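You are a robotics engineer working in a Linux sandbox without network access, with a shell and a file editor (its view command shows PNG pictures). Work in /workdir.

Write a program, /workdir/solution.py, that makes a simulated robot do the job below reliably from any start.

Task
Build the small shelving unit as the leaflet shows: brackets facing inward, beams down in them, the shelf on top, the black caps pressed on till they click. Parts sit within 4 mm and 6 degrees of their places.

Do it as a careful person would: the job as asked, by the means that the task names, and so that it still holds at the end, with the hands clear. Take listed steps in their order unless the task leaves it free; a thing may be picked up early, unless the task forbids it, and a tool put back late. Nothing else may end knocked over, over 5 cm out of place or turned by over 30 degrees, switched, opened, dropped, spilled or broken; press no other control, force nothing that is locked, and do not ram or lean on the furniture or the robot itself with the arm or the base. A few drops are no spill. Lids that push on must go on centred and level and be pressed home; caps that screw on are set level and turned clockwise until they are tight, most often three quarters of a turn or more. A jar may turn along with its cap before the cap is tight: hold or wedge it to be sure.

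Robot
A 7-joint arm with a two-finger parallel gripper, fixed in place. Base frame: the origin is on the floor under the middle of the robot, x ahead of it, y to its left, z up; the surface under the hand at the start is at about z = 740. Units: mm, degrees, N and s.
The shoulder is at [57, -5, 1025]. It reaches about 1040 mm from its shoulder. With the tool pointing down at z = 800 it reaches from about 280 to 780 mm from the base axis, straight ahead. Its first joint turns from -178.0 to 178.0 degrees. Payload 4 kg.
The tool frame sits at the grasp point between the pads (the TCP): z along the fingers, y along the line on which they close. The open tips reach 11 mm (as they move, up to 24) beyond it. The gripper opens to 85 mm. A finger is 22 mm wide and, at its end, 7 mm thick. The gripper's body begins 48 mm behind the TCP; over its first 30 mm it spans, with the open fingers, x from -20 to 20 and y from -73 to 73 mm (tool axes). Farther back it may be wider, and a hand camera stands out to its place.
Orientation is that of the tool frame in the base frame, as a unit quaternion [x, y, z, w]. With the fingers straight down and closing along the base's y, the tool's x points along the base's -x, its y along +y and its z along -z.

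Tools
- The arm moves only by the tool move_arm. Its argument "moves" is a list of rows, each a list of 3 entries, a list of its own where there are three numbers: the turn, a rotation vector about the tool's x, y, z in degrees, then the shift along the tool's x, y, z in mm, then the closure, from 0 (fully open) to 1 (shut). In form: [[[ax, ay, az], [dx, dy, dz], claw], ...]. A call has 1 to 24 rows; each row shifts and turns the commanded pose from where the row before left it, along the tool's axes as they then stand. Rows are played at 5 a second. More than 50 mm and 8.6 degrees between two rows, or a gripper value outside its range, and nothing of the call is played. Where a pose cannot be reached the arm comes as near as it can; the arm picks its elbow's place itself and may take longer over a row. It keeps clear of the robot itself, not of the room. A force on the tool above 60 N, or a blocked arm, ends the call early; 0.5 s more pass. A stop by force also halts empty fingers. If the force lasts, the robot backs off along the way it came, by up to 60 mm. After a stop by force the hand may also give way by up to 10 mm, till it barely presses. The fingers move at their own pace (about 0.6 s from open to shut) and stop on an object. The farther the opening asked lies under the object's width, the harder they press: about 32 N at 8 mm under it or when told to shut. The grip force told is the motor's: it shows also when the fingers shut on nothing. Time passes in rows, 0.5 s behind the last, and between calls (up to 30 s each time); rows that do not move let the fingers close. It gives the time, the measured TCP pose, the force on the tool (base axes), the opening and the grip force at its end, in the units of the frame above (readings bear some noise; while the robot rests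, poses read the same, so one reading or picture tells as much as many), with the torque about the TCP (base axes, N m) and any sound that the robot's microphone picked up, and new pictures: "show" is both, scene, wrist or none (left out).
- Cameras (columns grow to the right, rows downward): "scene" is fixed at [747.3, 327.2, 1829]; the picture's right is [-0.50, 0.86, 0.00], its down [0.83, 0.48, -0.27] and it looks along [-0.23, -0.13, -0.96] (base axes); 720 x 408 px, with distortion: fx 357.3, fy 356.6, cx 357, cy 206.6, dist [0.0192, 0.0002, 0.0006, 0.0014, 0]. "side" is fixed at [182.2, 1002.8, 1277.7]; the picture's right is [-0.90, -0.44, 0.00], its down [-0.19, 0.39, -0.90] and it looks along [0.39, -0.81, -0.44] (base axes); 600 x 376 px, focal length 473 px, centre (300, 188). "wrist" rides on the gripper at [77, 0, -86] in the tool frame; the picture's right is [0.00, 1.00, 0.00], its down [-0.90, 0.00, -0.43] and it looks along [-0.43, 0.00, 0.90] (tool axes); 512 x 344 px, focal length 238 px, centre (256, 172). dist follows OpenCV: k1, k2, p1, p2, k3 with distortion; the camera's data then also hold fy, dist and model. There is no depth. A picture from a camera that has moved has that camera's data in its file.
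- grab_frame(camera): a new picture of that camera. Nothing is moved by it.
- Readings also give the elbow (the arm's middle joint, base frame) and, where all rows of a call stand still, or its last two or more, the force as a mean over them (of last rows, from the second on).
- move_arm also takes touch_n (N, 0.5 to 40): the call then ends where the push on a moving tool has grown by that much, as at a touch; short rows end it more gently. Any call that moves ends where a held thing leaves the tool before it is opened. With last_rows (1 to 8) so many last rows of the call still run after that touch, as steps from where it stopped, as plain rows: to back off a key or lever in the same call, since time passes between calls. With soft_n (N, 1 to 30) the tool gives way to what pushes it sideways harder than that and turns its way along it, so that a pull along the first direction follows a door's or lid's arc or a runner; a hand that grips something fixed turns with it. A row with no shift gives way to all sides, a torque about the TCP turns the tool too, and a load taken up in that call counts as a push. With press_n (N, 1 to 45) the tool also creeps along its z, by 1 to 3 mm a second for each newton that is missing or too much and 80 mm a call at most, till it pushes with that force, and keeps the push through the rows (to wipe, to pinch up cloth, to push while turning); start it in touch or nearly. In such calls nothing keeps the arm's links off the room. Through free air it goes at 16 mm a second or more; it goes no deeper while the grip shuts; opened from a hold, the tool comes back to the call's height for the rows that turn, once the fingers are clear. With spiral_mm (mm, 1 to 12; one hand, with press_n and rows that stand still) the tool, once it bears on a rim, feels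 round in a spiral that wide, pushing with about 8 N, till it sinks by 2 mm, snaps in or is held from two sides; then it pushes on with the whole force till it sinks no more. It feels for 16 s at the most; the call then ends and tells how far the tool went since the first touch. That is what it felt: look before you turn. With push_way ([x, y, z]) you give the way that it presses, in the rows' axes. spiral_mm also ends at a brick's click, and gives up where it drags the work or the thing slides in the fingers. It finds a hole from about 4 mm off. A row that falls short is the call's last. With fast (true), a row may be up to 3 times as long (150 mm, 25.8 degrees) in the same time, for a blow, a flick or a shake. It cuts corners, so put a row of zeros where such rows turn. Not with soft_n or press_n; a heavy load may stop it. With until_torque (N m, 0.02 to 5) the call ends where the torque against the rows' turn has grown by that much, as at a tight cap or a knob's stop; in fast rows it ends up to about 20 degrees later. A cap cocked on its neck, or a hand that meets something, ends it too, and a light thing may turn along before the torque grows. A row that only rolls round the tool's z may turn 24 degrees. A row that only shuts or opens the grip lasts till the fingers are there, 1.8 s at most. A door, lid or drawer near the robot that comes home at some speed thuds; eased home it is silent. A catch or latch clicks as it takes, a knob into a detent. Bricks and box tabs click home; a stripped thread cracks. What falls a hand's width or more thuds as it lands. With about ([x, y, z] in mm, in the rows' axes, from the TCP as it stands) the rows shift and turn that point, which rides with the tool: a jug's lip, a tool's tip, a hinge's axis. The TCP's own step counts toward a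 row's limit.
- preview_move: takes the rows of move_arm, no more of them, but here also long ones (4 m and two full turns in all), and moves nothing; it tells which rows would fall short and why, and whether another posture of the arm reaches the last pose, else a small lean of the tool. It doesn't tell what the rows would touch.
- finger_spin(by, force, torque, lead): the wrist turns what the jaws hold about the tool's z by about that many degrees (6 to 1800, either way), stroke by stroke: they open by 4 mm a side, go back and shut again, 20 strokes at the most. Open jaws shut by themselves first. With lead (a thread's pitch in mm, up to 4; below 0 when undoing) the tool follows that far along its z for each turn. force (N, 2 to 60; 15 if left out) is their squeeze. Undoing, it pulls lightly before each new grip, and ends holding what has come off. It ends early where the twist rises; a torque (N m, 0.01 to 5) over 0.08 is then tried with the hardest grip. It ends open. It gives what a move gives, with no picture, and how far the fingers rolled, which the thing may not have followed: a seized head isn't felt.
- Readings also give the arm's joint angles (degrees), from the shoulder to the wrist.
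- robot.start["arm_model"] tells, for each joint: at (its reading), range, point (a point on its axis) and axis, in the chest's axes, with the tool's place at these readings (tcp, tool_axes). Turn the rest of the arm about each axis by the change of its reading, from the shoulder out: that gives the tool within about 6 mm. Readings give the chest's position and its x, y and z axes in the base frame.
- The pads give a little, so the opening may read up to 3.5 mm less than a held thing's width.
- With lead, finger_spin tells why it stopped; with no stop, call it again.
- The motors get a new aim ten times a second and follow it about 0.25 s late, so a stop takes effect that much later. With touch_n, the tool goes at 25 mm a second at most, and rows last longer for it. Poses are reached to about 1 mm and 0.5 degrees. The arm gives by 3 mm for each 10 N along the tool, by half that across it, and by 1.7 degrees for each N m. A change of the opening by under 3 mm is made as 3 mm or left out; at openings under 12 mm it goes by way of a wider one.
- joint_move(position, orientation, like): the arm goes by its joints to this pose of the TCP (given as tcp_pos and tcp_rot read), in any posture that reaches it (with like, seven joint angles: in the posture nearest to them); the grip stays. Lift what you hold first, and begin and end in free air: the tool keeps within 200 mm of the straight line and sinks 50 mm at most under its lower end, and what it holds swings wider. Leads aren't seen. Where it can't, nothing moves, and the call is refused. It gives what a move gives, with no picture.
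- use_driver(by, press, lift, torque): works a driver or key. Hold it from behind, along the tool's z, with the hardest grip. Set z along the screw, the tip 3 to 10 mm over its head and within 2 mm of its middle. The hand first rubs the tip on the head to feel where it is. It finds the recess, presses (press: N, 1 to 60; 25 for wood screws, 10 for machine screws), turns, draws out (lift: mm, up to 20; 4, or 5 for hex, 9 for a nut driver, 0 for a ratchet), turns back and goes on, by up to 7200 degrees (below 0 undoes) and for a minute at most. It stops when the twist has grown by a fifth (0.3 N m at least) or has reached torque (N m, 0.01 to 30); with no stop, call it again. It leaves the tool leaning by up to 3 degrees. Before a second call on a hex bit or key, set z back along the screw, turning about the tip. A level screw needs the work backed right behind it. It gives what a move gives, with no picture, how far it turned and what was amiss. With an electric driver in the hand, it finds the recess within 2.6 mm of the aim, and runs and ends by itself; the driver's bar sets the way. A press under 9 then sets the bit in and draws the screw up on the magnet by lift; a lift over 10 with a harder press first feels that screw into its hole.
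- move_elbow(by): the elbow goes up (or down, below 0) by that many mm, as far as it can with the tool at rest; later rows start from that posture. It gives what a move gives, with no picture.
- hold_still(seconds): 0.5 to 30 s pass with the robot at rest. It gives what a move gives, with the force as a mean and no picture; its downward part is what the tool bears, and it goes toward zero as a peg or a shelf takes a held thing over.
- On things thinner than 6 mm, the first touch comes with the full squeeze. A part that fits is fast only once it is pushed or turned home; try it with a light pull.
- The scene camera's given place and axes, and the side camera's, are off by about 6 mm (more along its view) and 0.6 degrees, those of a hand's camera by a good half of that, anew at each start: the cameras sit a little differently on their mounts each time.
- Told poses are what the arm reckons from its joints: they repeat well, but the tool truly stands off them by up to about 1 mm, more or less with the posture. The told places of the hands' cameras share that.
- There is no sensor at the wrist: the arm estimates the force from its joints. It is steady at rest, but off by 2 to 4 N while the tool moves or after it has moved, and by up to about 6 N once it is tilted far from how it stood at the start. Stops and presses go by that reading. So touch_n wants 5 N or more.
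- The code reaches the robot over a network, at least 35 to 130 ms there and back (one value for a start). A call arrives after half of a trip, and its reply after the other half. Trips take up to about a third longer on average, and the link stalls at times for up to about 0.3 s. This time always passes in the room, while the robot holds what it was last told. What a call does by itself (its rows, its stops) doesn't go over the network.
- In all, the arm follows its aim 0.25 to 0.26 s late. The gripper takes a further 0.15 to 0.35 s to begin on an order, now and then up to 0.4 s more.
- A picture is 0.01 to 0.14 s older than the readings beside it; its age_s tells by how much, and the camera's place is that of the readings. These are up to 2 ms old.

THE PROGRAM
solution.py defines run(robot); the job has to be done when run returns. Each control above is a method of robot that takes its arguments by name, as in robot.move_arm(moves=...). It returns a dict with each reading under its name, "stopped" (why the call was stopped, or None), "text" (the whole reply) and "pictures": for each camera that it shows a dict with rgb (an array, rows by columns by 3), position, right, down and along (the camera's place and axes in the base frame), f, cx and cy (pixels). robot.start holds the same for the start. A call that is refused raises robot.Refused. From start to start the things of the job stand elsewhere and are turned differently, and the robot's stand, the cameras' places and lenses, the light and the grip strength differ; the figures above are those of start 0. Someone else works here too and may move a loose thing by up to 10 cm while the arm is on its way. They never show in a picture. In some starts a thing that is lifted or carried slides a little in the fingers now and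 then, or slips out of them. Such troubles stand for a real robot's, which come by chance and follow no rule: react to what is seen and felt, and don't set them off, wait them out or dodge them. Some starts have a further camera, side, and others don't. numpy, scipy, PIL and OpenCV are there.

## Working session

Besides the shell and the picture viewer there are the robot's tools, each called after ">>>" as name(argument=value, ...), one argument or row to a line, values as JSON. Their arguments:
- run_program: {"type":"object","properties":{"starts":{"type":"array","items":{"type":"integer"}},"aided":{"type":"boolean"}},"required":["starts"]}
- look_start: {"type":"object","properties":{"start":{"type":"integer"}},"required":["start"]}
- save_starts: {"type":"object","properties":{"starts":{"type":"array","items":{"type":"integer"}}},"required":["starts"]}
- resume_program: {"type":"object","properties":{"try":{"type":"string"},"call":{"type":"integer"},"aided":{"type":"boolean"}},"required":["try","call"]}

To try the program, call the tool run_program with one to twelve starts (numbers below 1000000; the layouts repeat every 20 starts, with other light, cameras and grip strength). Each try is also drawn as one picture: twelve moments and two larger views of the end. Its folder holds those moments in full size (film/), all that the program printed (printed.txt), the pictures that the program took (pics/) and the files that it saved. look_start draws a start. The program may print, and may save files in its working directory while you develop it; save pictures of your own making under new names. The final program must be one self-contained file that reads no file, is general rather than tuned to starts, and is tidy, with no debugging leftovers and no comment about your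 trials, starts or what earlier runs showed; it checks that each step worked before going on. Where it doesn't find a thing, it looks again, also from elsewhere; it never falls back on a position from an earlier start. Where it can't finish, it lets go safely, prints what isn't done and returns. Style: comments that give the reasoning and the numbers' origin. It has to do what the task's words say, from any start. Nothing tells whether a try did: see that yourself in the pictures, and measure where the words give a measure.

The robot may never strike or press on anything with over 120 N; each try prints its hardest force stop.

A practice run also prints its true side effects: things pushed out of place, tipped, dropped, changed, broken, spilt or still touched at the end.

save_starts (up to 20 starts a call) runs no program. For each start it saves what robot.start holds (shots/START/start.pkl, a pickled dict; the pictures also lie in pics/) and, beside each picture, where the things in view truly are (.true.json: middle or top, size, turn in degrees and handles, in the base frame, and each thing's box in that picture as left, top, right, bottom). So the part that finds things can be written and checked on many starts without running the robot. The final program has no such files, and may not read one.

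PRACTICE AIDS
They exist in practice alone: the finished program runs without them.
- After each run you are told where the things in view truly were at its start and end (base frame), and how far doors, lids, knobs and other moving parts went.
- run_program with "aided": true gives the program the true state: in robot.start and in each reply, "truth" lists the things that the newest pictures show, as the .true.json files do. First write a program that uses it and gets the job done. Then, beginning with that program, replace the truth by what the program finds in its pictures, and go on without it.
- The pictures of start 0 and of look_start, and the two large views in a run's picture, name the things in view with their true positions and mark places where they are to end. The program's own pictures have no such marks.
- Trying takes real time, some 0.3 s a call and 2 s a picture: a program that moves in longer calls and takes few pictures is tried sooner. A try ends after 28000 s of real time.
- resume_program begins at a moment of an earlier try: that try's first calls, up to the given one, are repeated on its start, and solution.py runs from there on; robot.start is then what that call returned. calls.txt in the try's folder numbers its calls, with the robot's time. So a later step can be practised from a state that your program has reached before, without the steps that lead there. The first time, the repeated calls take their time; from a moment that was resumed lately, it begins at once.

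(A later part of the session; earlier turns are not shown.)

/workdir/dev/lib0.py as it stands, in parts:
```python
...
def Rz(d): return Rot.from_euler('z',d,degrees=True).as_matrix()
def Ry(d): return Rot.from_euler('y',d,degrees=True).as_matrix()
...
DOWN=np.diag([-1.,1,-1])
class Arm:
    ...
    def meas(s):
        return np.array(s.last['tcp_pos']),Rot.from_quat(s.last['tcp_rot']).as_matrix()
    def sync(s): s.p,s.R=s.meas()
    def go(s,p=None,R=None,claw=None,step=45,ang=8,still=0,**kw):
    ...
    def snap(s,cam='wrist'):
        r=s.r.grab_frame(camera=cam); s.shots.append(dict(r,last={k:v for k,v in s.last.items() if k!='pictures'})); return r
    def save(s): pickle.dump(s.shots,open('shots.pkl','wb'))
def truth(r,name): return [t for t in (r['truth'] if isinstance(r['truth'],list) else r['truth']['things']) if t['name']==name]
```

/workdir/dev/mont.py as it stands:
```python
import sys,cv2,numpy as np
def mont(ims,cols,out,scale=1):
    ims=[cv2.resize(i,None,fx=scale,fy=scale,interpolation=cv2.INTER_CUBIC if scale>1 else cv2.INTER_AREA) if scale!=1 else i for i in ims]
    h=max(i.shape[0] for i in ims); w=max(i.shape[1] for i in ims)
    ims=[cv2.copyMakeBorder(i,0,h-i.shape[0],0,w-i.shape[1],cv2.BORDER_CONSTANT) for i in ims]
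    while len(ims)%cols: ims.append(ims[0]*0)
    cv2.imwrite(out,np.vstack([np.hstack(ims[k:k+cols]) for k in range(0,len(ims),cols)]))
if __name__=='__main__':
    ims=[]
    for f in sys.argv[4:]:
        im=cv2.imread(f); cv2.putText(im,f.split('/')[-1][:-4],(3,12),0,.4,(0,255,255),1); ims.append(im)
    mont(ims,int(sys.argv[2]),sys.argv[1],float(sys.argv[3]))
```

View /workdir/v/a.png

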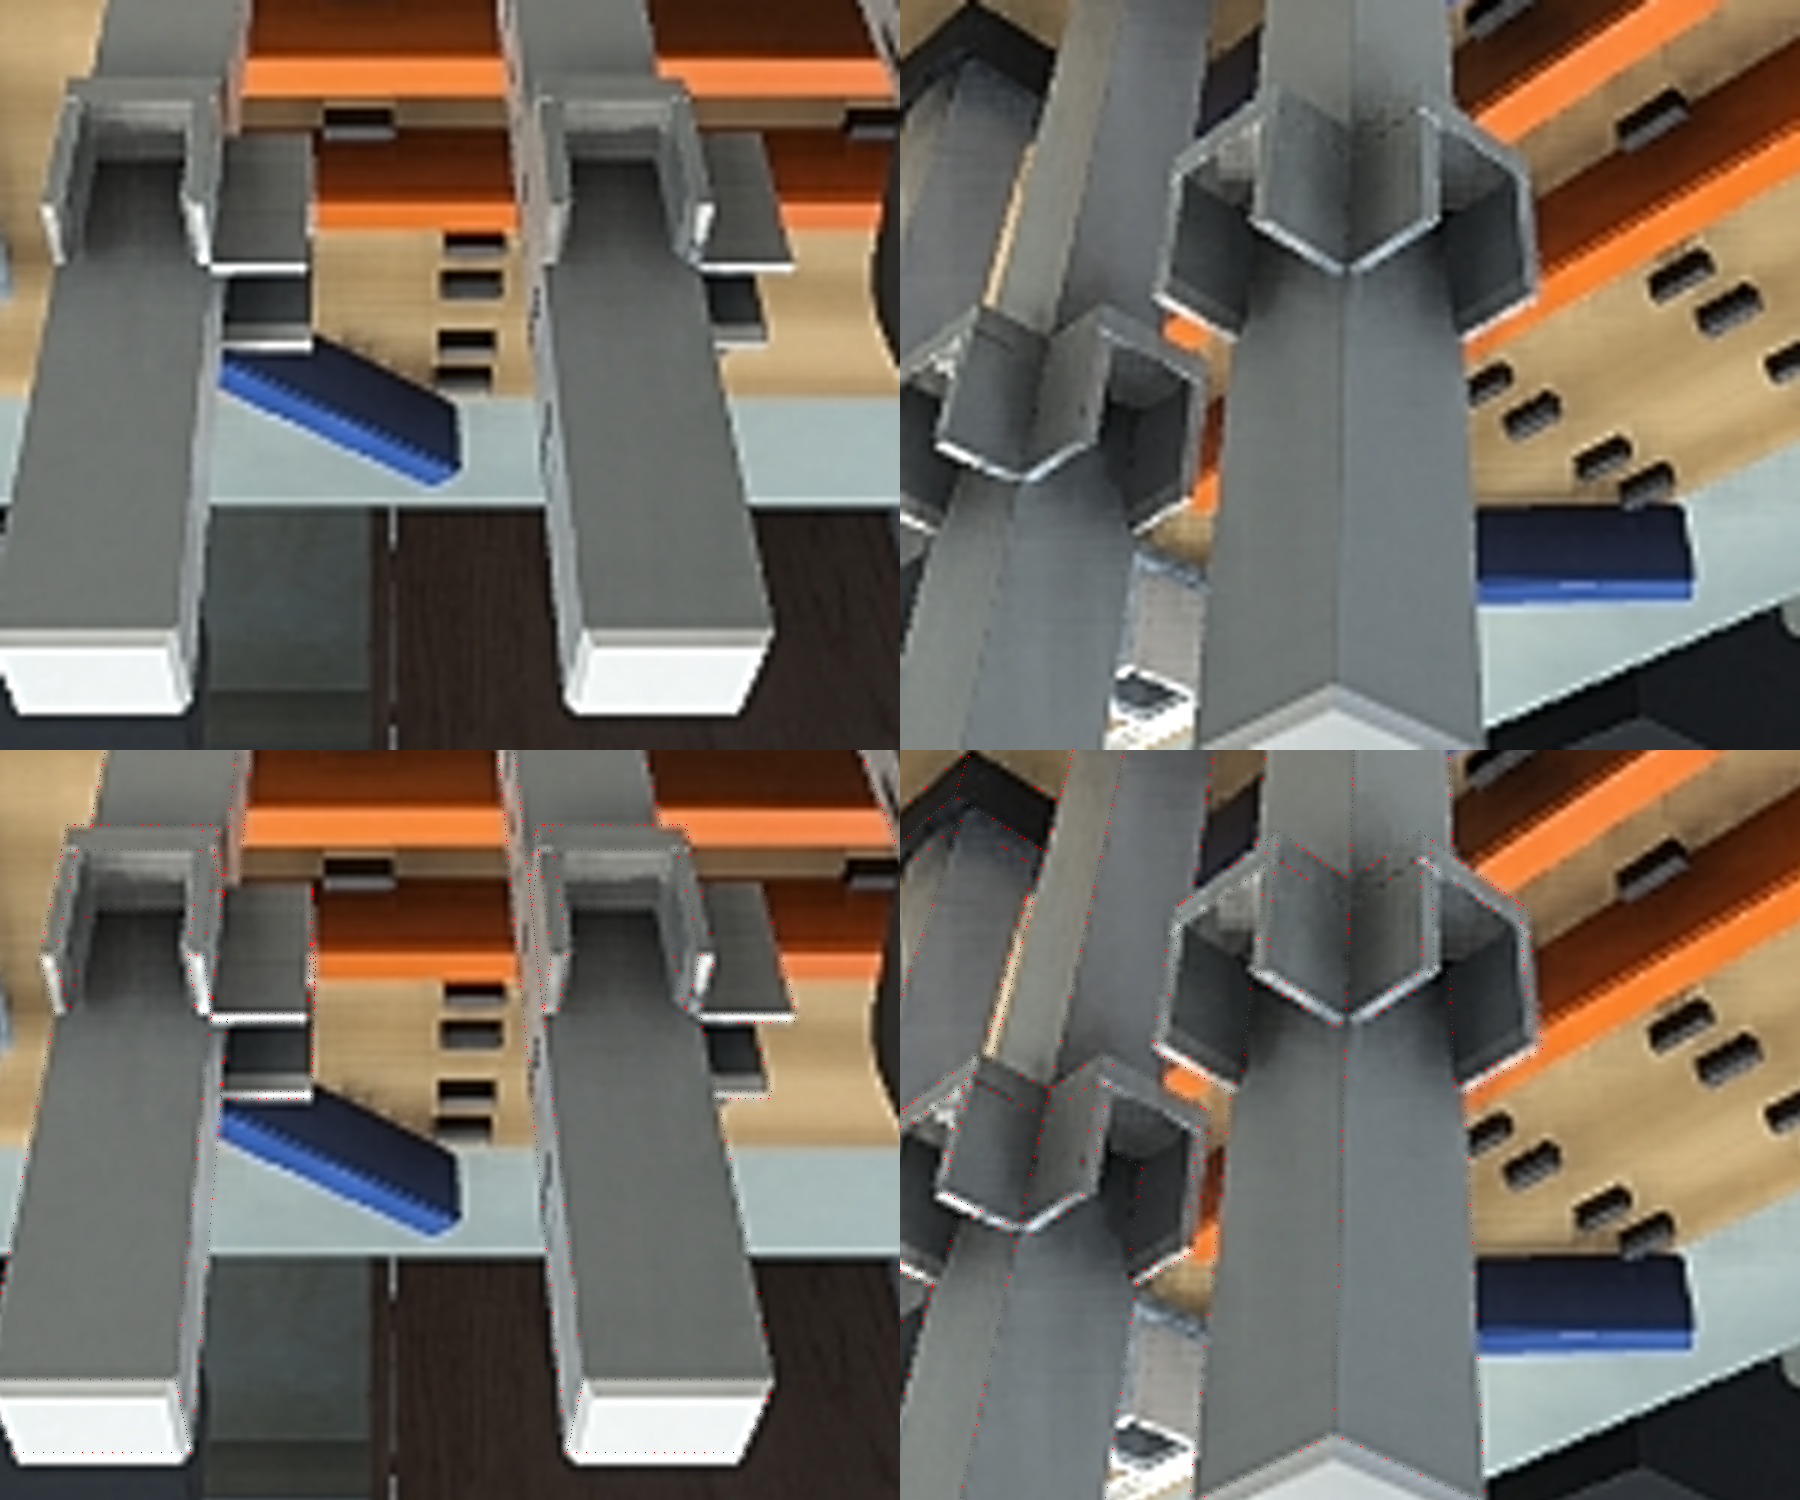

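```bash
cd /workdir; cat >> dev/lib0.py <<'EOF'
def ik(p,R):
    W=np.array(p)-309.5*R[:,2]-[60,0,1025]; d=np.linalg.norm(W); a,b=420.8,314.3
    q4=np.pi-np.arccos(np.clip((a*a+b*b-d*d)/(2*a*b),-1,1)); q1=np.arctan2(W[1],W[0])
    q2=np.arccos(W[2]/d)-np.arctan2(b*np.sin(q4),a+b*np.cos(q4))
    M=(Rz(np.degrees(q1))@Ry(np.degrees(q2+q4))).T@R@Rz(180)
    e=Rot.from_matrix(M).as_euler('ZYZ',degrees=True)
    return [float(x) for x in (np.degrees(q1),np.degrees(q2),0,np.degrees(q4),-e[0],e[1],-e[2])]
def jm(s,p,R):
    q=ik(p,R)
    s.last=s.r.joint_move(position=[float(x) for x in p],orientation=[float(x) for x in Rot.from_matrix(R).as_quat()],like=q)
    s.p,s.R=np.array(p,float),R; pm,Rm=s.meas()
    print('jm',np.round(pm-p,1),np.round(Rot.from_matrix(Rm@R.T).as_rotvec(degrees=True),2),s.last['t'],np.round(q),s.last['joint angles'])
Arm.jm=jm
def Y(d): return Rz(d)@DOWN
EOF
cat dev/lib0.py > solution.py; cat >> solution.py <<'EOF'
def run(robot):
    import time
    a=Arm(robot); T=robot.start
    B=np.array([563,59.5,0.])
    c=lambda w:1-w/85
    a.jm(B+[0,0,1000],Y(180)); print(a.last['text'])
    a.go(B+[0,0,880])
    for k in (0,.2,.4,.6,.7,.8,.9,1): a.go(claw=k,still=3); a.snap()
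    a.go(B+[0,0,980],claw=c(45))
    for k,(sx,sy,y0,d) in enumerate([(1,1,180,-90),(-1,1,180,0),(1,-1,90,180),(-1,-1,180,90)]):
        P=B+[95,-190-56*k,0]
        a.go([a.p[0],a.p[1],980]); a.go(P+[0,0,960],Y(y0),claw=c(45)); a.go(P+[0,0,908]); a.go(claw=1,still=3)
        a.go(P+[0,0,965]); 
        a.go(P+[-95,0,965]); a.go(B+[0,-200,965],Y(y0+d/2)); a.go(B+[0,0 if k<2 else -110,965],Y(y0+d))
        S=B+[62*sx,110*sy,0]
        a.go(S+[0,0,950]); a.snap(); a.go(S+[0,0,908],touch_n=8,step=5); print(a.last['text'] if k==0 else '')
        a.go(claw=c(45),still=2); a.go(S+[0,0,980])
    a.go(B+[0,0,980],Y(180)); r=a.snap(); print(truth(r,'shelving post'))
    for P,yw,S,ys in [(B+[25,-275,0],270,B+[62,0,0],270),(B+[-22,-275,0],270,B+[-62,0,0],270),(B+[-68,-275,0],270,B+[0,110,0],180),(B+[-93,-386,0],179,B+[0,-110,0],180)]:
        a.go(P+[0,0,980],Y(yw),claw=c(35)); a.go(P+[0,0,778]); a.go(claw=1,still=3); a.go(P+[0,0,980]); a.go(S+[0,0,980],Y(ys))
        a.go(S+[0,0,950]); a.snap(); a.go(S+[0,0,883],touch_n=8,step=5); a.snap(); a.go(claw=c(30),still=2); a.go(S+[0,0,980])
    a.go(B+[0,0,980],Y(180)); r=a.snap(); print(truth(r,'long beam'),truth(r,'short beam'))
    P=B+[50,270,0]
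    a.go(P+[0,0,950],claw=c(35)); a.snap(); a.go(P+[0,0,798]); a.go(claw=1,still=3); a.go(P+[0,0,970]); a.snap(); a.go(P+[0,0,970]);a.go(B+[0,0,970]); a.snap()
    a.go(B+[0,0,905],touch_n=8,step=5); a.snap(); a.go(claw=c(30),still=2); a.go(B+[0,0,990]); r=a.snap(); print(truth(r,'steel shelf'))
    for (x,y,yw),(sx,sy) in zip([(-50,380,28),(-115,362,65),(-126,255,39),(129,22,-12)],[(1,1),(-1,1),(1,-1),(-1,-1)]):
        P=B+[x,y-.5,0]; yw=180+(yw+45)%90-45+(90 if x>0 else 0); S=B+[62*sx,110*sy,0]
        a.go(P+[0,0,980],Y(yw),claw=c(45)); a.go(P+[0,0,776]); a.snap(); a.go(claw=1,still=3); a.go(P+[0,0,980]); a.go(S+[0,0,980],Y(180))
        a.go(S+[0,0,948]); a.snap(); a.go(S+[0,0,925],touch_n=6,step=3); 
        for i in range(8): 
            a.go(a.p+[0,0,-1.5],still=2)
            if 'click' in a.last['text']: print(a.last['text']); print(a.last.keys())
            if a.last['wrist_force'][2]>32: break
        a.snap(); a.go(claw=c(45),still=2); a.go(S+[0,0,980])
    a.go(B+[0,0,1000],Y(180)); r=a.snap(); print(truth(r,'post cap'))
    a.go(B+[50,270,900],Y(180)); r=a.snap()
    a.save()
EOF
```

```text
(no output)
```

>>> run_program(
  starts=[17],
  aided=true,
)

```text
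start 17: the program ran to its end; ended at 295 s after 217 calls; force stops 0; side effects: none; picture: runs/005_start17/film.png
truly, at the start (base frame, mm): shelving post middle [664.0, -136.0, 829.0], turned -90.0 degrees; shelving post middle [664.0, -192.0, 829.0], turned -90.0 degrees; shelving post middle [664.0, -248.0, 829.0], turned -90.0 degrees; shelving post middle [664.0, -304.0, 829.0], turned -90.0 degrees; long beam middle [588.0, -215.0, 760.0], turned -90.0 degrees; long beam middle [541.0, -215.0, 760.0], turned -90.0 degrees; short beam middle [495.0, -215.0, 760.0], turned -90.0 degrees; short beam middle [470.0, -327.0, 760.0], turned -1.0 degrees; steel shelf middle [613.0, 330.0, 776.0], turned -90.0 degrees; post cap middle [513.0, 439.0, 757.0], turned 28.0 degrees; post cap middle [448.0, 421.0, 757.0], turned 65.0 degrees; post cap middle [437.0, 314.0, 757.0], turned 39.0 degrees; post cap middle [692.0, 81.0, 757.0], turned -12.0 degrees; shelving base middle [563.0, 60.0, 766.0], turned -90.0 degrees; shelving kit board middle [563.0, 60.0, 751.0], turned -90.0 degrees
truly, at the end (base frame, mm): shelving post middle [620.0, 164.0, 837.0], turned 180.0 degrees; shelving post middle [506.0, 167.0, 838.0], turned -90.0 degrees; shelving post middle [621.0, -46.0, 838.0], turned 90.0 degrees; shelving post middle [435.0, -33.0, 780.0], turned 178.0 degrees; long beam middle [604.0, 68.0, 763.0], turned -60.0 degrees; long beam middle [500.0, 63.0, 792.0], turned -90.0 degrees; short beam middle [562.0, 172.0, 872.0], turned 178.0 degrees; short beam middle [391.0, -98.0, 751.0], turned -44.0 degrees; steel shelf middle [555.0, 55.0, 888.0], turned -86.0 degrees; post cap middle [625.0, 170.0, 917.0], turned 0.0 degrees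; post cap middle [398.0, 115.0, 748.0], turned 156.0 degrees; post cap middle [629.0, -54.0, 917.0], turned 0.0 degrees; post cap middle [562.0, -130.0, 761.0], turned -37.0 degrees; shelving leaflet middle [875.0, 294.0, 873.0], turned -100.0 degrees; shelving base middle [563.0, 60.0, 766.0], turned -90.0 degrees; shelving kit board middle [563.0, 60.0, 751.0], turned -90.0 degrees
[-0.3, 0.0, -0.8] w 24.8 22.2 q [-5.8, 23.9, 1.7, 94.9, -1.1, 61.6, 7.9] 
go [501.  -50.5 925. ] err [ 0.  -0.5 -0.7] [0.46 0.46 0.  ] t 279.6 F [-0.8, -0.1, 1.4] w 24.8 21.9 q [-5.9, 25.6, 1.7, 97.1, -1.2, 57.7, 8.0] 
go [501.  -50.5 923.5] err [-0.1 -0.7  0.1] [0.46 0.46 0.  ] t 280.7 F [0.0, 0.4, 1.4] w 24.8 21.3 q [-5.9, 25.7, 1.7, 97.3, -1.2, 57.5, 8.0] 
go [501.  -50.5 922. ] err [ 0.1 -0.8 -0.8] [0.46 0.46 0.  ] t 281.9 F [-1.0, -0.3, 1.4] w 24.8 21.7 q [-5.9, 25.8, 1.6, 97.4, -1.2, 57.2, 8.0] 
go [501.  -50.5 920.5] err [ 0.2 -0.8 -0.2] [0.46 0.46 0.  ] t 283.1 F [-0.1, -0.1, 1.9] w 24.8 21.7 q [-5.9, 25.9, 1.6, 97.5, -1.2, 57.0, 8.0] 
go [501.  -50.5 919. ] err [ 0.3 -0.9 -0.5] [0.46 0.46 0.  ] t 284.2 F [-0.3, 0.2, 1.6] w 24.8 21.4 q [-5.9, 26.1, 1.6, 97.7, -1.2, 56.7, 8.1] 
go [501.  -50.5 917.5] err [ 0.  -0.7  0.1] [0.46 0.46 0.  ] t 285.4 F [0.0, -0.7, 1.3] w 24.8 22.2 q [-5.9, 26.2, 1.6, 97.8, -1.2, 56.5, 8.1] 
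go [501.  -50.5 916. ] err [ 0.2 -1.   0.3] [0.46 0.46 0.  ] t 286.6 F [-1.3, -0.8, 2.5] w 24.8 21.4 q [-5.9, 26.2, 1.6, 97.9, -1.2, 56.3, 8.1] 
go [501.  -50.5 914.5] err [-0.1  0.2 -0.6] [0.46 0.46 0.  ] t 287.8 F [-1.4, -1.1, 2.7] w 24.8 21.8 q [-5.8, 26.4, 1.6, 98.1, -1.2, 56.0, 8.0] 
go [501.  -50.5 913. ] err [0.2 0.1 0. ] [0.46 0.46 0.  ] t 288.9 F [0.2, -1.5, 1.6] w 24.8 21.7 q [-5.8, 26.5, 1.6, 98.2, -1.2, 55.8, 8.0] 
go [501.  -50.5 913. ] err [0.3 0.1 0.1] [0.46 0.46 0.  ] t 290.6 F [0.0, -1.6, 1.8] w 45.6 0.1 q [-5.8, 26.5, 1.6, 98.2, -1.2, 55.8, 8.0] 
go [501.  -50.5 980. ] err [-0.2 -0.8  0.2] [ 0.34 -0.    0.11] t 291.6 F [-1.0, 0.1, -1.3] w 45.2 0.1 q [-5.8, 21.7, 1.7, 91.9, -1.0, 66.4, 7.9] 
go [ 563.    59.5 1000. ] err [0.  0.1 0.5] [0.23 0.23 0.  ] t 292.7 F [-0.4, -0.6, 0.4] w 45.2 0.0 q [6.5, 29.1, 0.1, 76.2, -0.2, 75.0, -6.4] 
[{'name': 'post cap', 'centre': [625.0, 170.0, 917.0], 'size': [25.0, 25.0, 16.0], 'yaw': 0.0, 'tilt': 0, 'foot_top_z': [909.0, 925.0]}, {'name': 'post cap', 'centre': [398.0, 115.0, 748.0], 'size': [25.0, 25.0, 16.0], 'yaw': 156.0, 'tilt': 0, 'foot_top_z': [740.0, 756.0]}, {'name': 'post cap', 'centre': [627.0, -54.0, 917.0], 'size': [25.0, 25.0, 16.0], 'yaw': 0.0, 'tilt': 2, 'foot_top_z': [909.0, 926.0]}, {'name': 'post cap', 'centre': [562.0, -130.0, 761.0], 'size': [25.0, 25.0, 16.0], 'yaw': -37.0, 'tilt': 90, 'foot_top_z': [749.0, 774.0]}]
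go [613.  329.5 900. ] err [-1.3  0.4  0.7] [0.23 0.23 0.11] t 294.9 F [-2.1, 0.3, -1.6] w 45.2 0.0 q [30.5, 53.1, -0.2, 49.4, -0.1, 77.7, -30.6]
```

```bash
cd /workdir/runs/005_start17; sed -e 's/ q \[.*\]//' printed.txt | head -132 | cut -c1-170 | grep -v "^chest\|^elbow\|^moment\|^joint\|^grip\|^tcp\|^wrist\|^$" | awk 'NR<75 || /F \[.*[0-9][0-9]\.[0-9]\] w/ || !/^go/' | cut -c1-150
```

```text
jm [-0.3 -0.4 -0.5] [-0.11  0.   -0.11] 7.5 [ 7. 29.  0. 77.  0. 75. -7.] [5.7, 28.9, -1.4, 76.5, 0.8, 74.6, -7.3]
t: 7.5
go [563.   59.5 880. ] err [-0.2 -0.2 -0.2] [-0.11  0.11 -0.23] t 8.7 F [-0.5, 0.8, 1.4] w 85.3 0.0 
go [563.   59.5 880. ] err [-0.5 -0.2  0.3] [-0.11  0.   -0.23] t 10.1 F [-0.8, 0.4, 0.6] w 85.3 0.1 
go [563.   59.5 880. ] err [-0.5 -0.2  0.3] [-0.11  0.   -0.23] t 11.9 F [-0.7, 0.4, 0.7] w 68.0 0.0 
go [563.   59.5 880. ] err [-0.5 -0.2  0.3] [-0.11  0.   -0.23] t 13.8 F [-0.8, 0.4, 0.8] w 51.2 0.0 
go [563.   59.5 880. ] err [-0.5 -0.2  0.3] [-0.11  0.   -0.23] t 15.6 F [-0.8, 0.5, 0.7] w 34.0 0.0 
go [563.   59.5 880. ] err [-0.5 -0.2  0.3] [-0.11  0.   -0.23] t 17.5 F [-0.8, 0.5, 0.7] w 25.2 0.1 
go [563.   59.5 880. ] err [-0.5 -0.2  0.3] [-0.11  0.   -0.23] t 19.3 F [-0.8, 0.5, 0.8] w 17.2 0.0 
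go [563.   59.5 880. ] err [-0.5 -0.2  0.3] [-0.11  0.   -0.23] t 21.2 F [-0.6, 0.5, 0.8] w 8.4 0.0 
go [563.   59.5 880. ] err [-0.5 -0.2  0.3] [-0.11  0.   -0.23] t 23.0 F [-0.6, 0.5, 0.8] w 0.0 16.4 
go [563.   59.5 980. ] err [-0.5  0.2  1. ] [-0.   -0.23 -0.23] t 24.4 F [-0.6, -1.4, -1.2] w 44.8 0.1 
go [563.   59.5 980. ] err [-0.4  0.   0.2] [-0.   -0.11 -0.23] t 25.3 F [-0.8, -1.2, -0.6] w 44.8 0.0 
go [ 658.  -130.5  960. ] err [ 0.1 -0.1 -0.6] [0.23 0.11 0.  ] t 26.8 F [-2.1, 0.0, 0.0] w 44.8 0.0 
go [ 658.  -130.5  908. ] err [-0.4 -0.2 -0.1] [ 0.    0.   -0.11] t 27.9 F [-0.1, -0.8, 0.5] w 44.8 0.0 
go [ 658.  -130.5  908. ] err [-0.2  0.   0.2] [0. 0. 0.] t 29.9 F [-0.2, -1.0, 0.6] w 18.1 21.5 
go [ 658.  -130.5  965. ] err [-0.1  0.4 -0.3] [0. 0. 0.] t 30.9 F [1.6, -0.5, -1.4] w 18.1 21.5 
go [ 563.  -130.5  965. ] err [-0.5  0.1  0.2] [ 0.    0.   -0.11] t 32.2 F [0.2, 0.0, -0.7] w 18.1 21.9 
go [ 563.  -140.5  965. ] err [-0.6 -0.5 -0.4] [ 0.32 -0.13 -0.03] t 34.0 F [0.0, 0.8, -1.1] w 18.1 21.9 
go [563.   59.5 965. ] err [-0.2 -0.4 -0.3] [-0.   -0.16 -0.08] t 35.8 F [-0.7, -1.8, -1.4] w 18.1 21.6 
go [625.  169.5 950. ] err [ 0.2 -0.1  0.4] [ 0.08 -0.08  0.16] t 37.7 F [-0.5, -0.6, -0.7] w 18.1 22.2 
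go [625.  169.5 908. ] err [ 0.2 -0.2  8.1] [ 0.08 -0.08  0.16] t 40.3 F [-1.0, 0.3, 2.5] w 18.1 22.0 stopped in row 9: the force on the tool changed 
t: 40.3
stopped in row 9: the force on the tool changed by as much as was asked; the commanded pose now lies on the row's line, as far along as the tool got
t: 40.3
stopped in row 9: the force on the tool changed by as much as was asked; the commanded pose now lies on the row's line, as far along as the tool got
go [625.2 169.3 916.1] err [0.  0.  0.1] [0. 0. 0.] t 42.8 F [-0.9, 0.2, 2.4] w 45.2 0.0 
go [625.  169.5 980. ] err [ 0.1  0.4 -0.7] [0. 0. 0.] t 43.8 F [-0.6, 0.5, -0.9] w 45.2 0.1 
go [625.  169.5 980. ] err [ 0.1  0.6 -0.7] [0. 0. 0.] t 44.5 F [-0.9, 0.6, 0.3] w 45.2 0.0 
go [ 658.  -186.5  960. ] err [-1.3  0.5 -0.3] [0.   0.34 0.23] t 47.5 F [-0.2, 0.6, 0.4] w 45.2 0.0 
go [ 658.  -186.5  908. ] err [-1.2 -0.1  0.7] [-0.11  0.34  0.11] t 48.5 F [0.2, -0.8, 1.5] w 45.2 0.0 
go [ 658.  -186.5  908. ] err [-1.6  0.5  0.2] [-0.11  0.34  0.11] t 50.5 F [-0.5, -0.8, 1.1] w 18.1 22.0 
go [ 658.  -186.5  965. ] err [-0.9  0.6 -0.1] [-0.11  0.34  0.11] t 51.4 F [-0.4, -0.3, -2.2] w 18.1 22.0 
go [ 563.  -186.5  965. ] err [-0.8  0.9  0.5] [-0.23  0.    0.11] t 52.6 F [-0.1, -0.2, 0.1] w 18.1 21.9 
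go [ 563.  -140.5  965. ] err [-1.2  0.6 -0.1] [-0.34  0.11  0.  ] t 53.6 F [-0.1, -1.8, -0.8] w 18.1 21.5 
go [563.   59.5 965. ] err [-0.2  0.5 -0.6] [-0.34  0.11  0.  ] t 55.1 F [-1.1, -1.6, -1.1] w 18.1 22.0 
go [501.  169.5 950. ] err [-0.8  0.7  0.3] [-0.34  0.    0.  ] t 56.3 F [-0.9, -1.7, -0.1] w 18.1 22.0 
go [501.  169.5 908. ] err [-0.9  0.8  8. ] [-0.23  0.11  0.  ] t 58.9 F [-0.9, -0.2, 0.3] w 18.1 22.1 stopped in row 9: the force on the tool changed
t: 58.9
stopped in row 9: the force on the tool changed by as much as was asked; the commanded pose now lies on the row's line, as far along as the tool got
go [500.1 170.3 916. ] err [0.1 0.  0.1] [0. 0. 0.] t 60.5 F [-0.8, -0.1, 0.2] w 45.2 0.1 
go [501.  169.5 980. ] err [ 0.   0.  -0.2] [ 0.11 -0.11  0.  ] t 61.5 F [-1.2, 1.2, 0.8] w 45.2 0.1 
go [501.  169.5 980. ] err [ 0.   0.  -0.1] [0. 0. 0.] t 62.2 F [-1.3, 1.1, 1.0] w 45.2 0.1 
go [ 658.  -242.5  960. ] err [-0.3 -0.8 -1.3] [ 0.32 -0.   -0.08] t 65.3 F [-1.2, 1.0, 0.5] w 45.2 0.0 
go [ 658.  -242.5  908. ] err [-0.5 -0.1 -1.7] [ 0.32 -0.   -0.08] t 66.3 F [-1.1, 0.8, 0.3] w 45.2 0.1 
go [ 658.  -242.5  908. ] err [-0.8 -0.4 -1.3] [ 0.32 -0.   -0.08] t 68.5 F [-1.2, 0.0, -0.9] w 18.1 21.4 
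go [ 658.  -242.5  965. ] err [-1.1 -0.4 -1.4] [ 0.24  0.08 -0.08] t 69.4 F [-0.3, 0.4, -0.7] w 18.1 21.6 
go [ 563.  -242.5  965. ] err [-1.5  0.3 -0.9] [ 0.24 -0.08 -0.08] t 70.6 F [-0.4, -0.6, 0.6] w 18.1 22.1 
go [ 563.  -140.5  965. ] err [-1.   0.3 -0.4] [ 0.    0.11 -0.34] t 73.6 F [-0.7, -2.0, -0.4] w 18.1 21.8 
go [563.  -50.5 965. ] err [ 0.1 -0.3 -0.6] [ 0.08  0.24 -0.4 ] t 76.5 F [-0.5, -0.9, -1.3] w 18.1 22.1 
go [625.  -50.5 950. ] err [ 0.1  0.1 -0.9] [0.08 0.24 0.08] t 77.7 F [-1.8, -0.2, -1.2] w 18.1 21.5 
go [625.  -50.5 908. ] err [ 0.3 -0.2  6.9] [0.24 0.08 0.  ] t 80.3 F [-0.5, -0.3, 2.0] w 18.1 21.4 stopped in row 9: the force on the tool changed by
t: 80.3
stopped in row 9: the force on the tool changed by as much as was asked; the commanded pose now lies on the row's line, as far along as the tool got
go [625.3 -50.7 914.9] err [0.  0.1 0. ] [0. 0. 0.] t 81.9 F [-0.6, -0.2, 1.9] w 45.2 0.1 
go [625.  -50.5 980. ] err [-0.6  0.7  0. ] [-0.08 -0.08 -0.  ] t 82.9 F [-0.2, -0.3, -0.9] w 45.2 0.0 
go [625.  -50.5 980. ] err [-0.6  0.4 -0.5] [0. 0. 0.] t 83.6 F [-0.4, 0.0, -0.3] w 45.2 0.0 
go [ 658.  -298.5  960. ] err [-1.5  0.5  0.6] [-0.   -0.23 -0.11] t 86.7 F [-0.5, 0.6, 0.0] w 45.2 0.1 
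go [ 658.  -298.5  908. ] err [-0.6 -0.2 -0.1] [ 0.11 -0.11 -0.11] t 87.7 F [-0.7, -0.1, 0.8] w 45.2 0.1 
go [ 658.  -298.5  908. ] err [-0.9 -0.2  0. ] [ 0.11 -0.   -0.11] t 89.7 F [-1.0, 0.1, -0.3] w 18.1 21.5 
go [ 658.  -298.5  965. ] err [-1.2  0.  -0.5] [ 0.11 -0.   -0.11] t 90.6 F [-0.1, 0.2, -1.8] w 18.1 21.1 
go [ 563.  -298.5  965. ] err [-1.4  0.6 -0.1] [ 0.11 -0.   -0.11] t 92.0 F [0.5, -1.1, 0.0] w 18.1 21.5 
go [ 563.  -140.5  965. ] err [-1.2 -0.3 -0.6] [-0.12 -0.3  -0.23] t 93.8 F [-0.9, 0.2, 0.7] w 18.1 21.3 
go [563.  -50.5 965. ] err [-0.8  0.9  0. ] [-0.08 -0.24 -0.16] t 95.8 F [-1.1, -0.3, -1.7] w 0.0 18.2 stopped in row 6: the held thing left the tool;
t: 95.8
```

View /workdir/runs/005_start17/film.png

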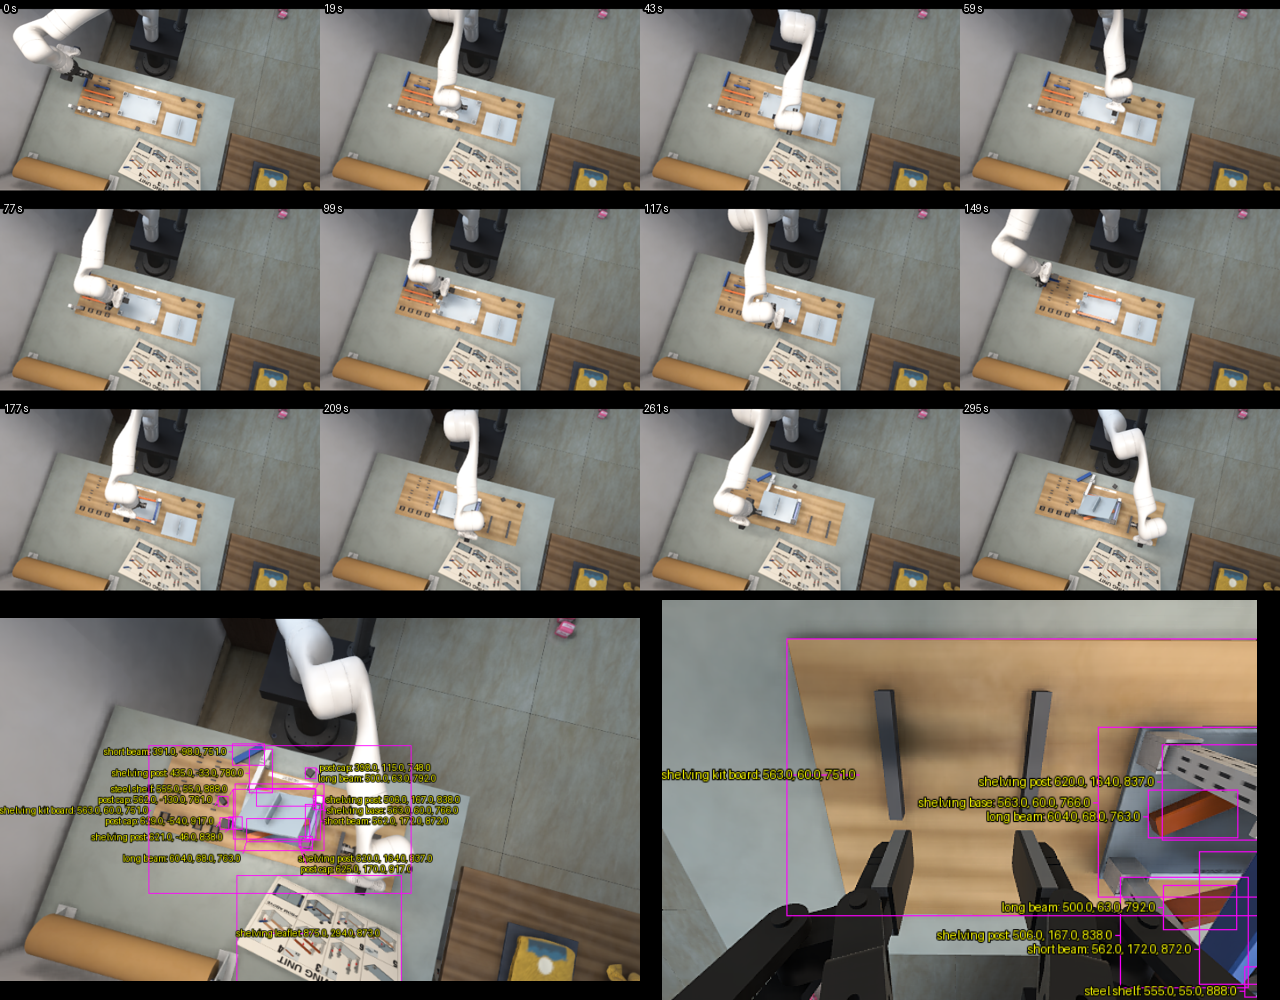

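```bash
cd /workdir/runs/005_start17; sed -e 's/ q \[.*\]//' printed.txt | grep -v "^chest\|^elbow\|^moment\|^joint\|^grip\|^tcp\|^wrist\|^$\|^t:" > /tmp/l.txt; grep -n "left the tool" /tmp/l.txt | head -3 | cut -c1-300; grep -n "click\|sound\|thud" /tmp/l.txt | cut -c1-200; grep "^\[{" /tmp/l.txt | head -2 | cut -c1-900; grep -n -A12 "625.  169.5 948" /tmp/l.txt | cut -c1-120;  grep -n -A10 "625.  -50.5 948" /tmp/l.txt | cut -c1-120; cd /workdir; python3 dev/mont.py v/a.png 5 0.78 $(ls runs/005_start17/pics/*wrist.png | sed -n '2p;4p;6p;7p;9p;10,15p;17p;19,20p;23,27p;29,31p;35,36p;42p')
```

```text
59:go [563.  -50.5 965. ] err [-0.8  0.9  0. ] [-0.08 -0.24 -0.16] t 95.8 F [-1.1, -0.3, -1.7] w 0.0 18.2 stopped in row 6: the held thing left the tool; the commanded pose is now the measured one
60:stopped in row 6: the held thing left the tool; the commanded pose is now the measured one
[{'name': 'shelving post', 'centre': [620.0, 164.0, 837.0], 'size': [29.0, 29.0, 160.0], 'yaw': -180.0, 'tilt': 0, 'foot_top_z': [757.0, 917.0]}, {'name': 'shelving post', 'centre': [506.0, 164.0, 837.0], 'size': [29.0, 29.0, 160.0], 'yaw': -90.0, 'tilt': 0, 'foot_top_z': [757.0, 917.0]}, {'name': 'shelving post', 'centre': [619.0, -45.0, 837.0], 'size': [29.0, 29.0, 160.0], 'yaw': 90.0, 'tilt': 0, 'foot_top_z': [757.0, 917.0]}, {'name': 'shelving post', 'centre': [569.0, -43.0, 837.0], 'size': [29.0, 29.0, 160.0], 'yaw': -1.0, 'tilt': 0, 'foot_top_z': [757.0, 917.0]}]
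[{'name': 'long beam', 'centre': [625.0, 60.0, 872.0], 'size': [201.0, 12.0, 22.0], 'yaw': -90.0, 'tilt': 0, 'foot_top_z': [861.0, 883.0]}, {'name': 'long beam', 'centre': [500.0, 63.0, 792.0], 'size': [201.0, 12.0, 22.0], 'yaw': -90.0, 'tilt': 14, 'foot_top_z': [757.0, 828.0]}] [{'name': 'short beam', 'centre': [563.0, 170.0, 880.0], 'size': [105.0, 12.0, 22.0], 'yaw': 180.0, 'tilt': 10, 'foot_top_z': [861.0, 900.0]}, {'name': 'short beam', 'centre': [565.0, -50.0, 928.0], 'size': [105.0, 12.0, 22.0], 'yaw': 0.0, 'tilt': 0, 'foot_top_z': [917.0, 939.0]}]
124:go [625.  169.5 948. ] err [ 0.4 -0.1 -1. ] [-0.11  0.34  0.  ] t 203.8 F [-0.4, 0.1, -2.0] w 24.8 21.9 
125-go [625.  169.5 925. ] err [-0.6 -0.2 11.7] [-0.11  0.34  0.  ] t 205.5 F [-0.1, -0.4, 1.1] w 24.8 21.5 stopped in r
126-stopped in row 5: the force on the tool changed by as much as was asked; the commanded pose now lies on the row's li
127-go [624.4 169.3 935.2] err [0.8 0.  1.6] [ 0.   -0.11  0.  ] t 206.7 F [-0.7, -0.7, 3.2] w 24.8 21.6 
128-go [624.4 169.3 933.7] err [1.1 0.2 3. ] [ 0.   -0.11  0.  ] t 207.9 F [-1.1, -0.9, 4.3] w 24.8 21.6 
129-go [624.4 169.3 932.2] err [1.5 0.6 4.4] [-0.   -0.23  0.  ] t 209.1 F [-1.6, -1.0, 5.4] w 24.8 21.9 
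130-go [624.4 169.3 930.7] err [1.3 0.7 5.8] [ 0.11 -0.34  0.  ] t 210.2 F [-1.4, -0.5, 8.2] w 24.8 22.0 
131-go [624.4 169.3 929.2] err [1.3 0.8 7.2] [ 0.11 -0.46  0.  ] t 211.4 F [-1.7, -0.7, 9.6] w 24.8 21.7 
132-go [624.4 169.3 927.7] err [1.6 1.  8.6] [ 0.11 -0.57  0.  ] t 212.6 F [-1.9, -0.6, 12.3] w 24.8 21.4 
133-go [624.4 169.3 926.2] err [ 2.1  0.8 10.1] [ 0.23 -0.69  0.  ] t 213.7 F [-1.8, -0.2, 13.2] w 24.8 21.8 
134-go [624.4 169.3 924.7] err [ 1.8  0.7 10.7] [ 0.23 -0.57 -0.  ] t 214.9 F [-1.1, -0.1, 14.5] w 24.8 21.7 
135-go [624.4 169.3 924.7] err [ 0.7  0.5 10.8] [ 0.23 -0.23 -0.  ] t 217.4 F [0.1, 0.3, 0.7] w 45.2 0.1 
136-go [625.  169.5 980. ] err [ 0.3 -0.6  0. ] [ 0.23 -0.23 -0.  ] t 218.3 F [0.1, -0.4, -1.3] w 45.2 0.1 
160:go [625.  -50.5 948. ] err [-0.3  0.2  1.2] [-0.23 -0.34 -0.23] t 251.9 F [-0.9, -1.4, 1.1] w 24.8 21.8 
161-go [625.  -50.5 925. ] err [-0.5 -0.1 11.7] [-0.23 -0.23 -0.23] t 254.0 F [-0.9, -0.5, 1.1] w 24.8 21.8 stopped in r
162-stopped in row 7: the force on the tool changed by as much as was asked; the commanded pose now lies on the row's li
163-go [624.5 -50.6 935.2] err [0.3 0.  1.5] [-0.   -0.11  0.  ] t 255.1 F [-1.1, -0.6, 3.7] w 24.8 21.5 
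164-go [624.5 -50.6 933.7] err [ 0.1 -0.2  2.9] [-0.   -0.11  0.  ] t 256.3 F [-0.7, -0.6, 5.9] w 24.8 21.7 
165-go [624.5 -50.6 932.2] err [0.7 0.1 4.2] [-0.   -0.11  0.  ] t 257.5 F [-1.1, -0.4, 7.4] w 24.8 21.7 
166-go [624.5 -50.6 930.7] err [0.9 0.  5.6] [-0.   -0.23  0.  ] t 258.6 F [-1.1, -0.3, 10.1] w 24.8 21.7 
167-go [624.5 -50.6 929.2] err [ 1.2 -0.2  7.1] [-0.   -0.34  0.  ] t 259.8 F [-1.3, 0.1, 11.0] w 24.8 21.7 
168-go [624.5 -50.6 927.7] err [1.2 0.2 8.5] [-0.12 -0.57  0.  ] t 261.0 F [-1.2, -0.4, 13.8] w 24.8 21.9 
169-go [624.5 -50.6 926.2] err [2.1 0.1 9.9] [-0.   -0.57  0.  ] t 262.2 F [-2.4, 0.9, 15.0] w 24.8 22.1 
170-go [624.5 -50.6 924.7] err [ 1.4 -0.4 10.8] [ 0.23 -0.34  0.  ] t 263.4 F [-1.9, 0.9, 15.6] w 24.8 21.4 
```

View /workdir/v/a.png

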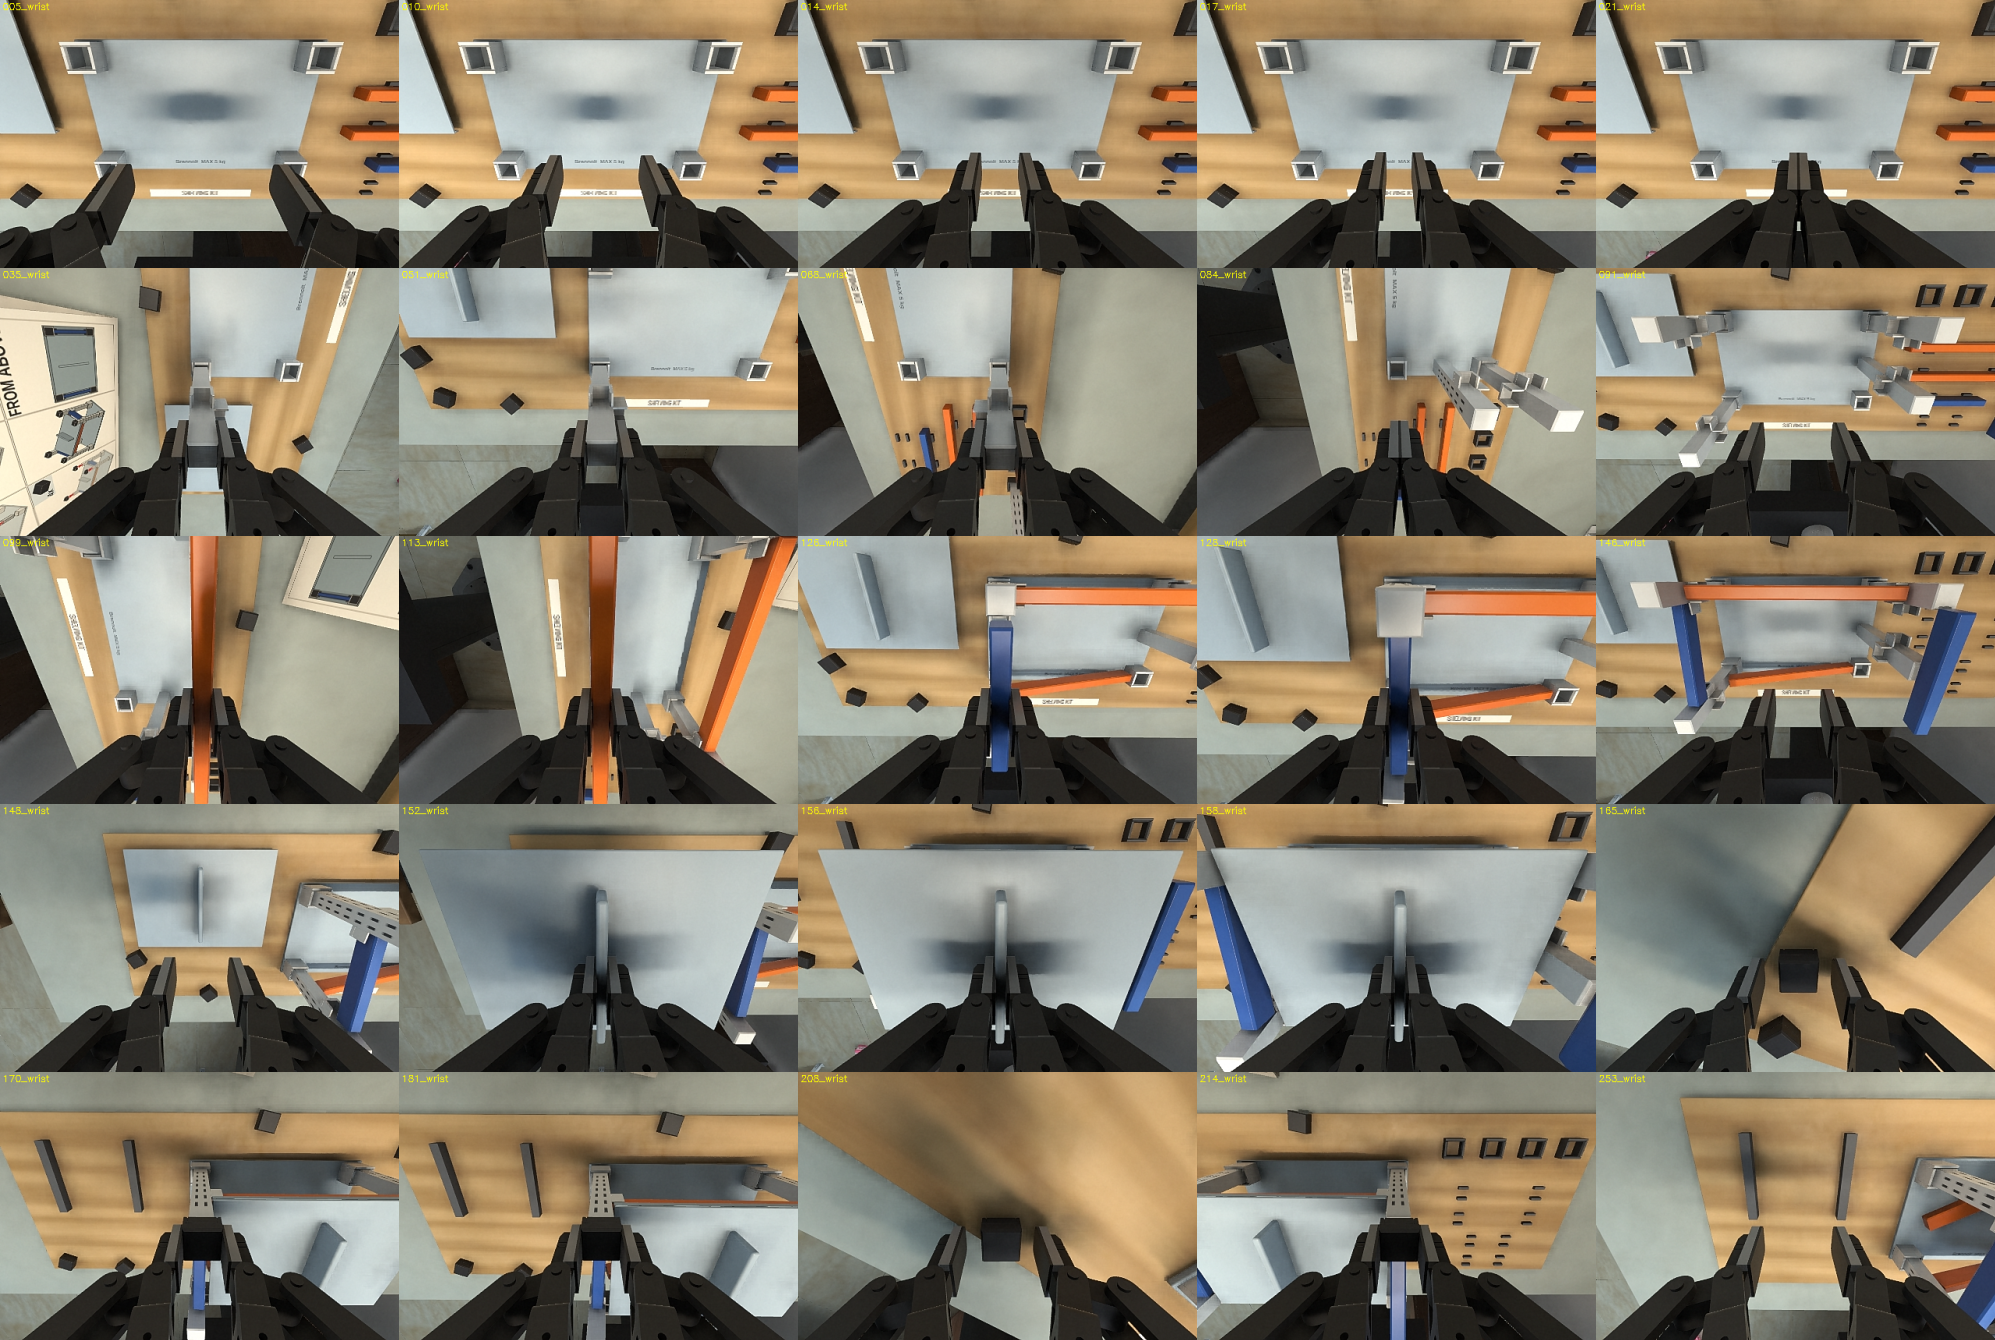

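```bash
cd /workdir; awk '$2>203 && $2<207' runs/005_start17/calls.txt; cat dev/lib0.py > solution.py; cat >> solution.py <<'EOF'
def run(robot):
    a=Arm(robot); a.claw=1
    B=np.array([563,59.5,0.])
    c=lambda w:1-w/85
    for n in (18,24,30,36,42):
        r=a.last=robot.move_arm(moves=[[[0,0,0],[0,0,0],1]]*10,press_n=n)
        print(n,{k:v for k,v in r.items() if k not in('text','truth','pictures','joint angles','elbow','chest position','chest axes')}); print([l for l in r['text'].split('\n') if ':' not in l[:16]])
        print(truth(a.snap(),'post cap')[0])
    a.sync(); a.go(claw=c(45),still=2); a.go(a.p+[0,0,60]); print(truth(a.snap(),'post cap')[0])
    a.go(claw=1,still=2); a.go(B+[62,-110,990]); a.go(B+[62,-110,930],touch_n=6,step=5)
    r=a.last=robot.move_arm(moves=[[[0,0,0],[0,0,0],1]]*10,press_n=30); print(r['text'])
    a.sync(); a.go(a.p+[0,0,60])
    a.save()
EOF
```

```text
140 203.8 s move_arm
141 203.9 s grab_frame
142 205.5 s move_arm
143 206.7 s move_arm
```

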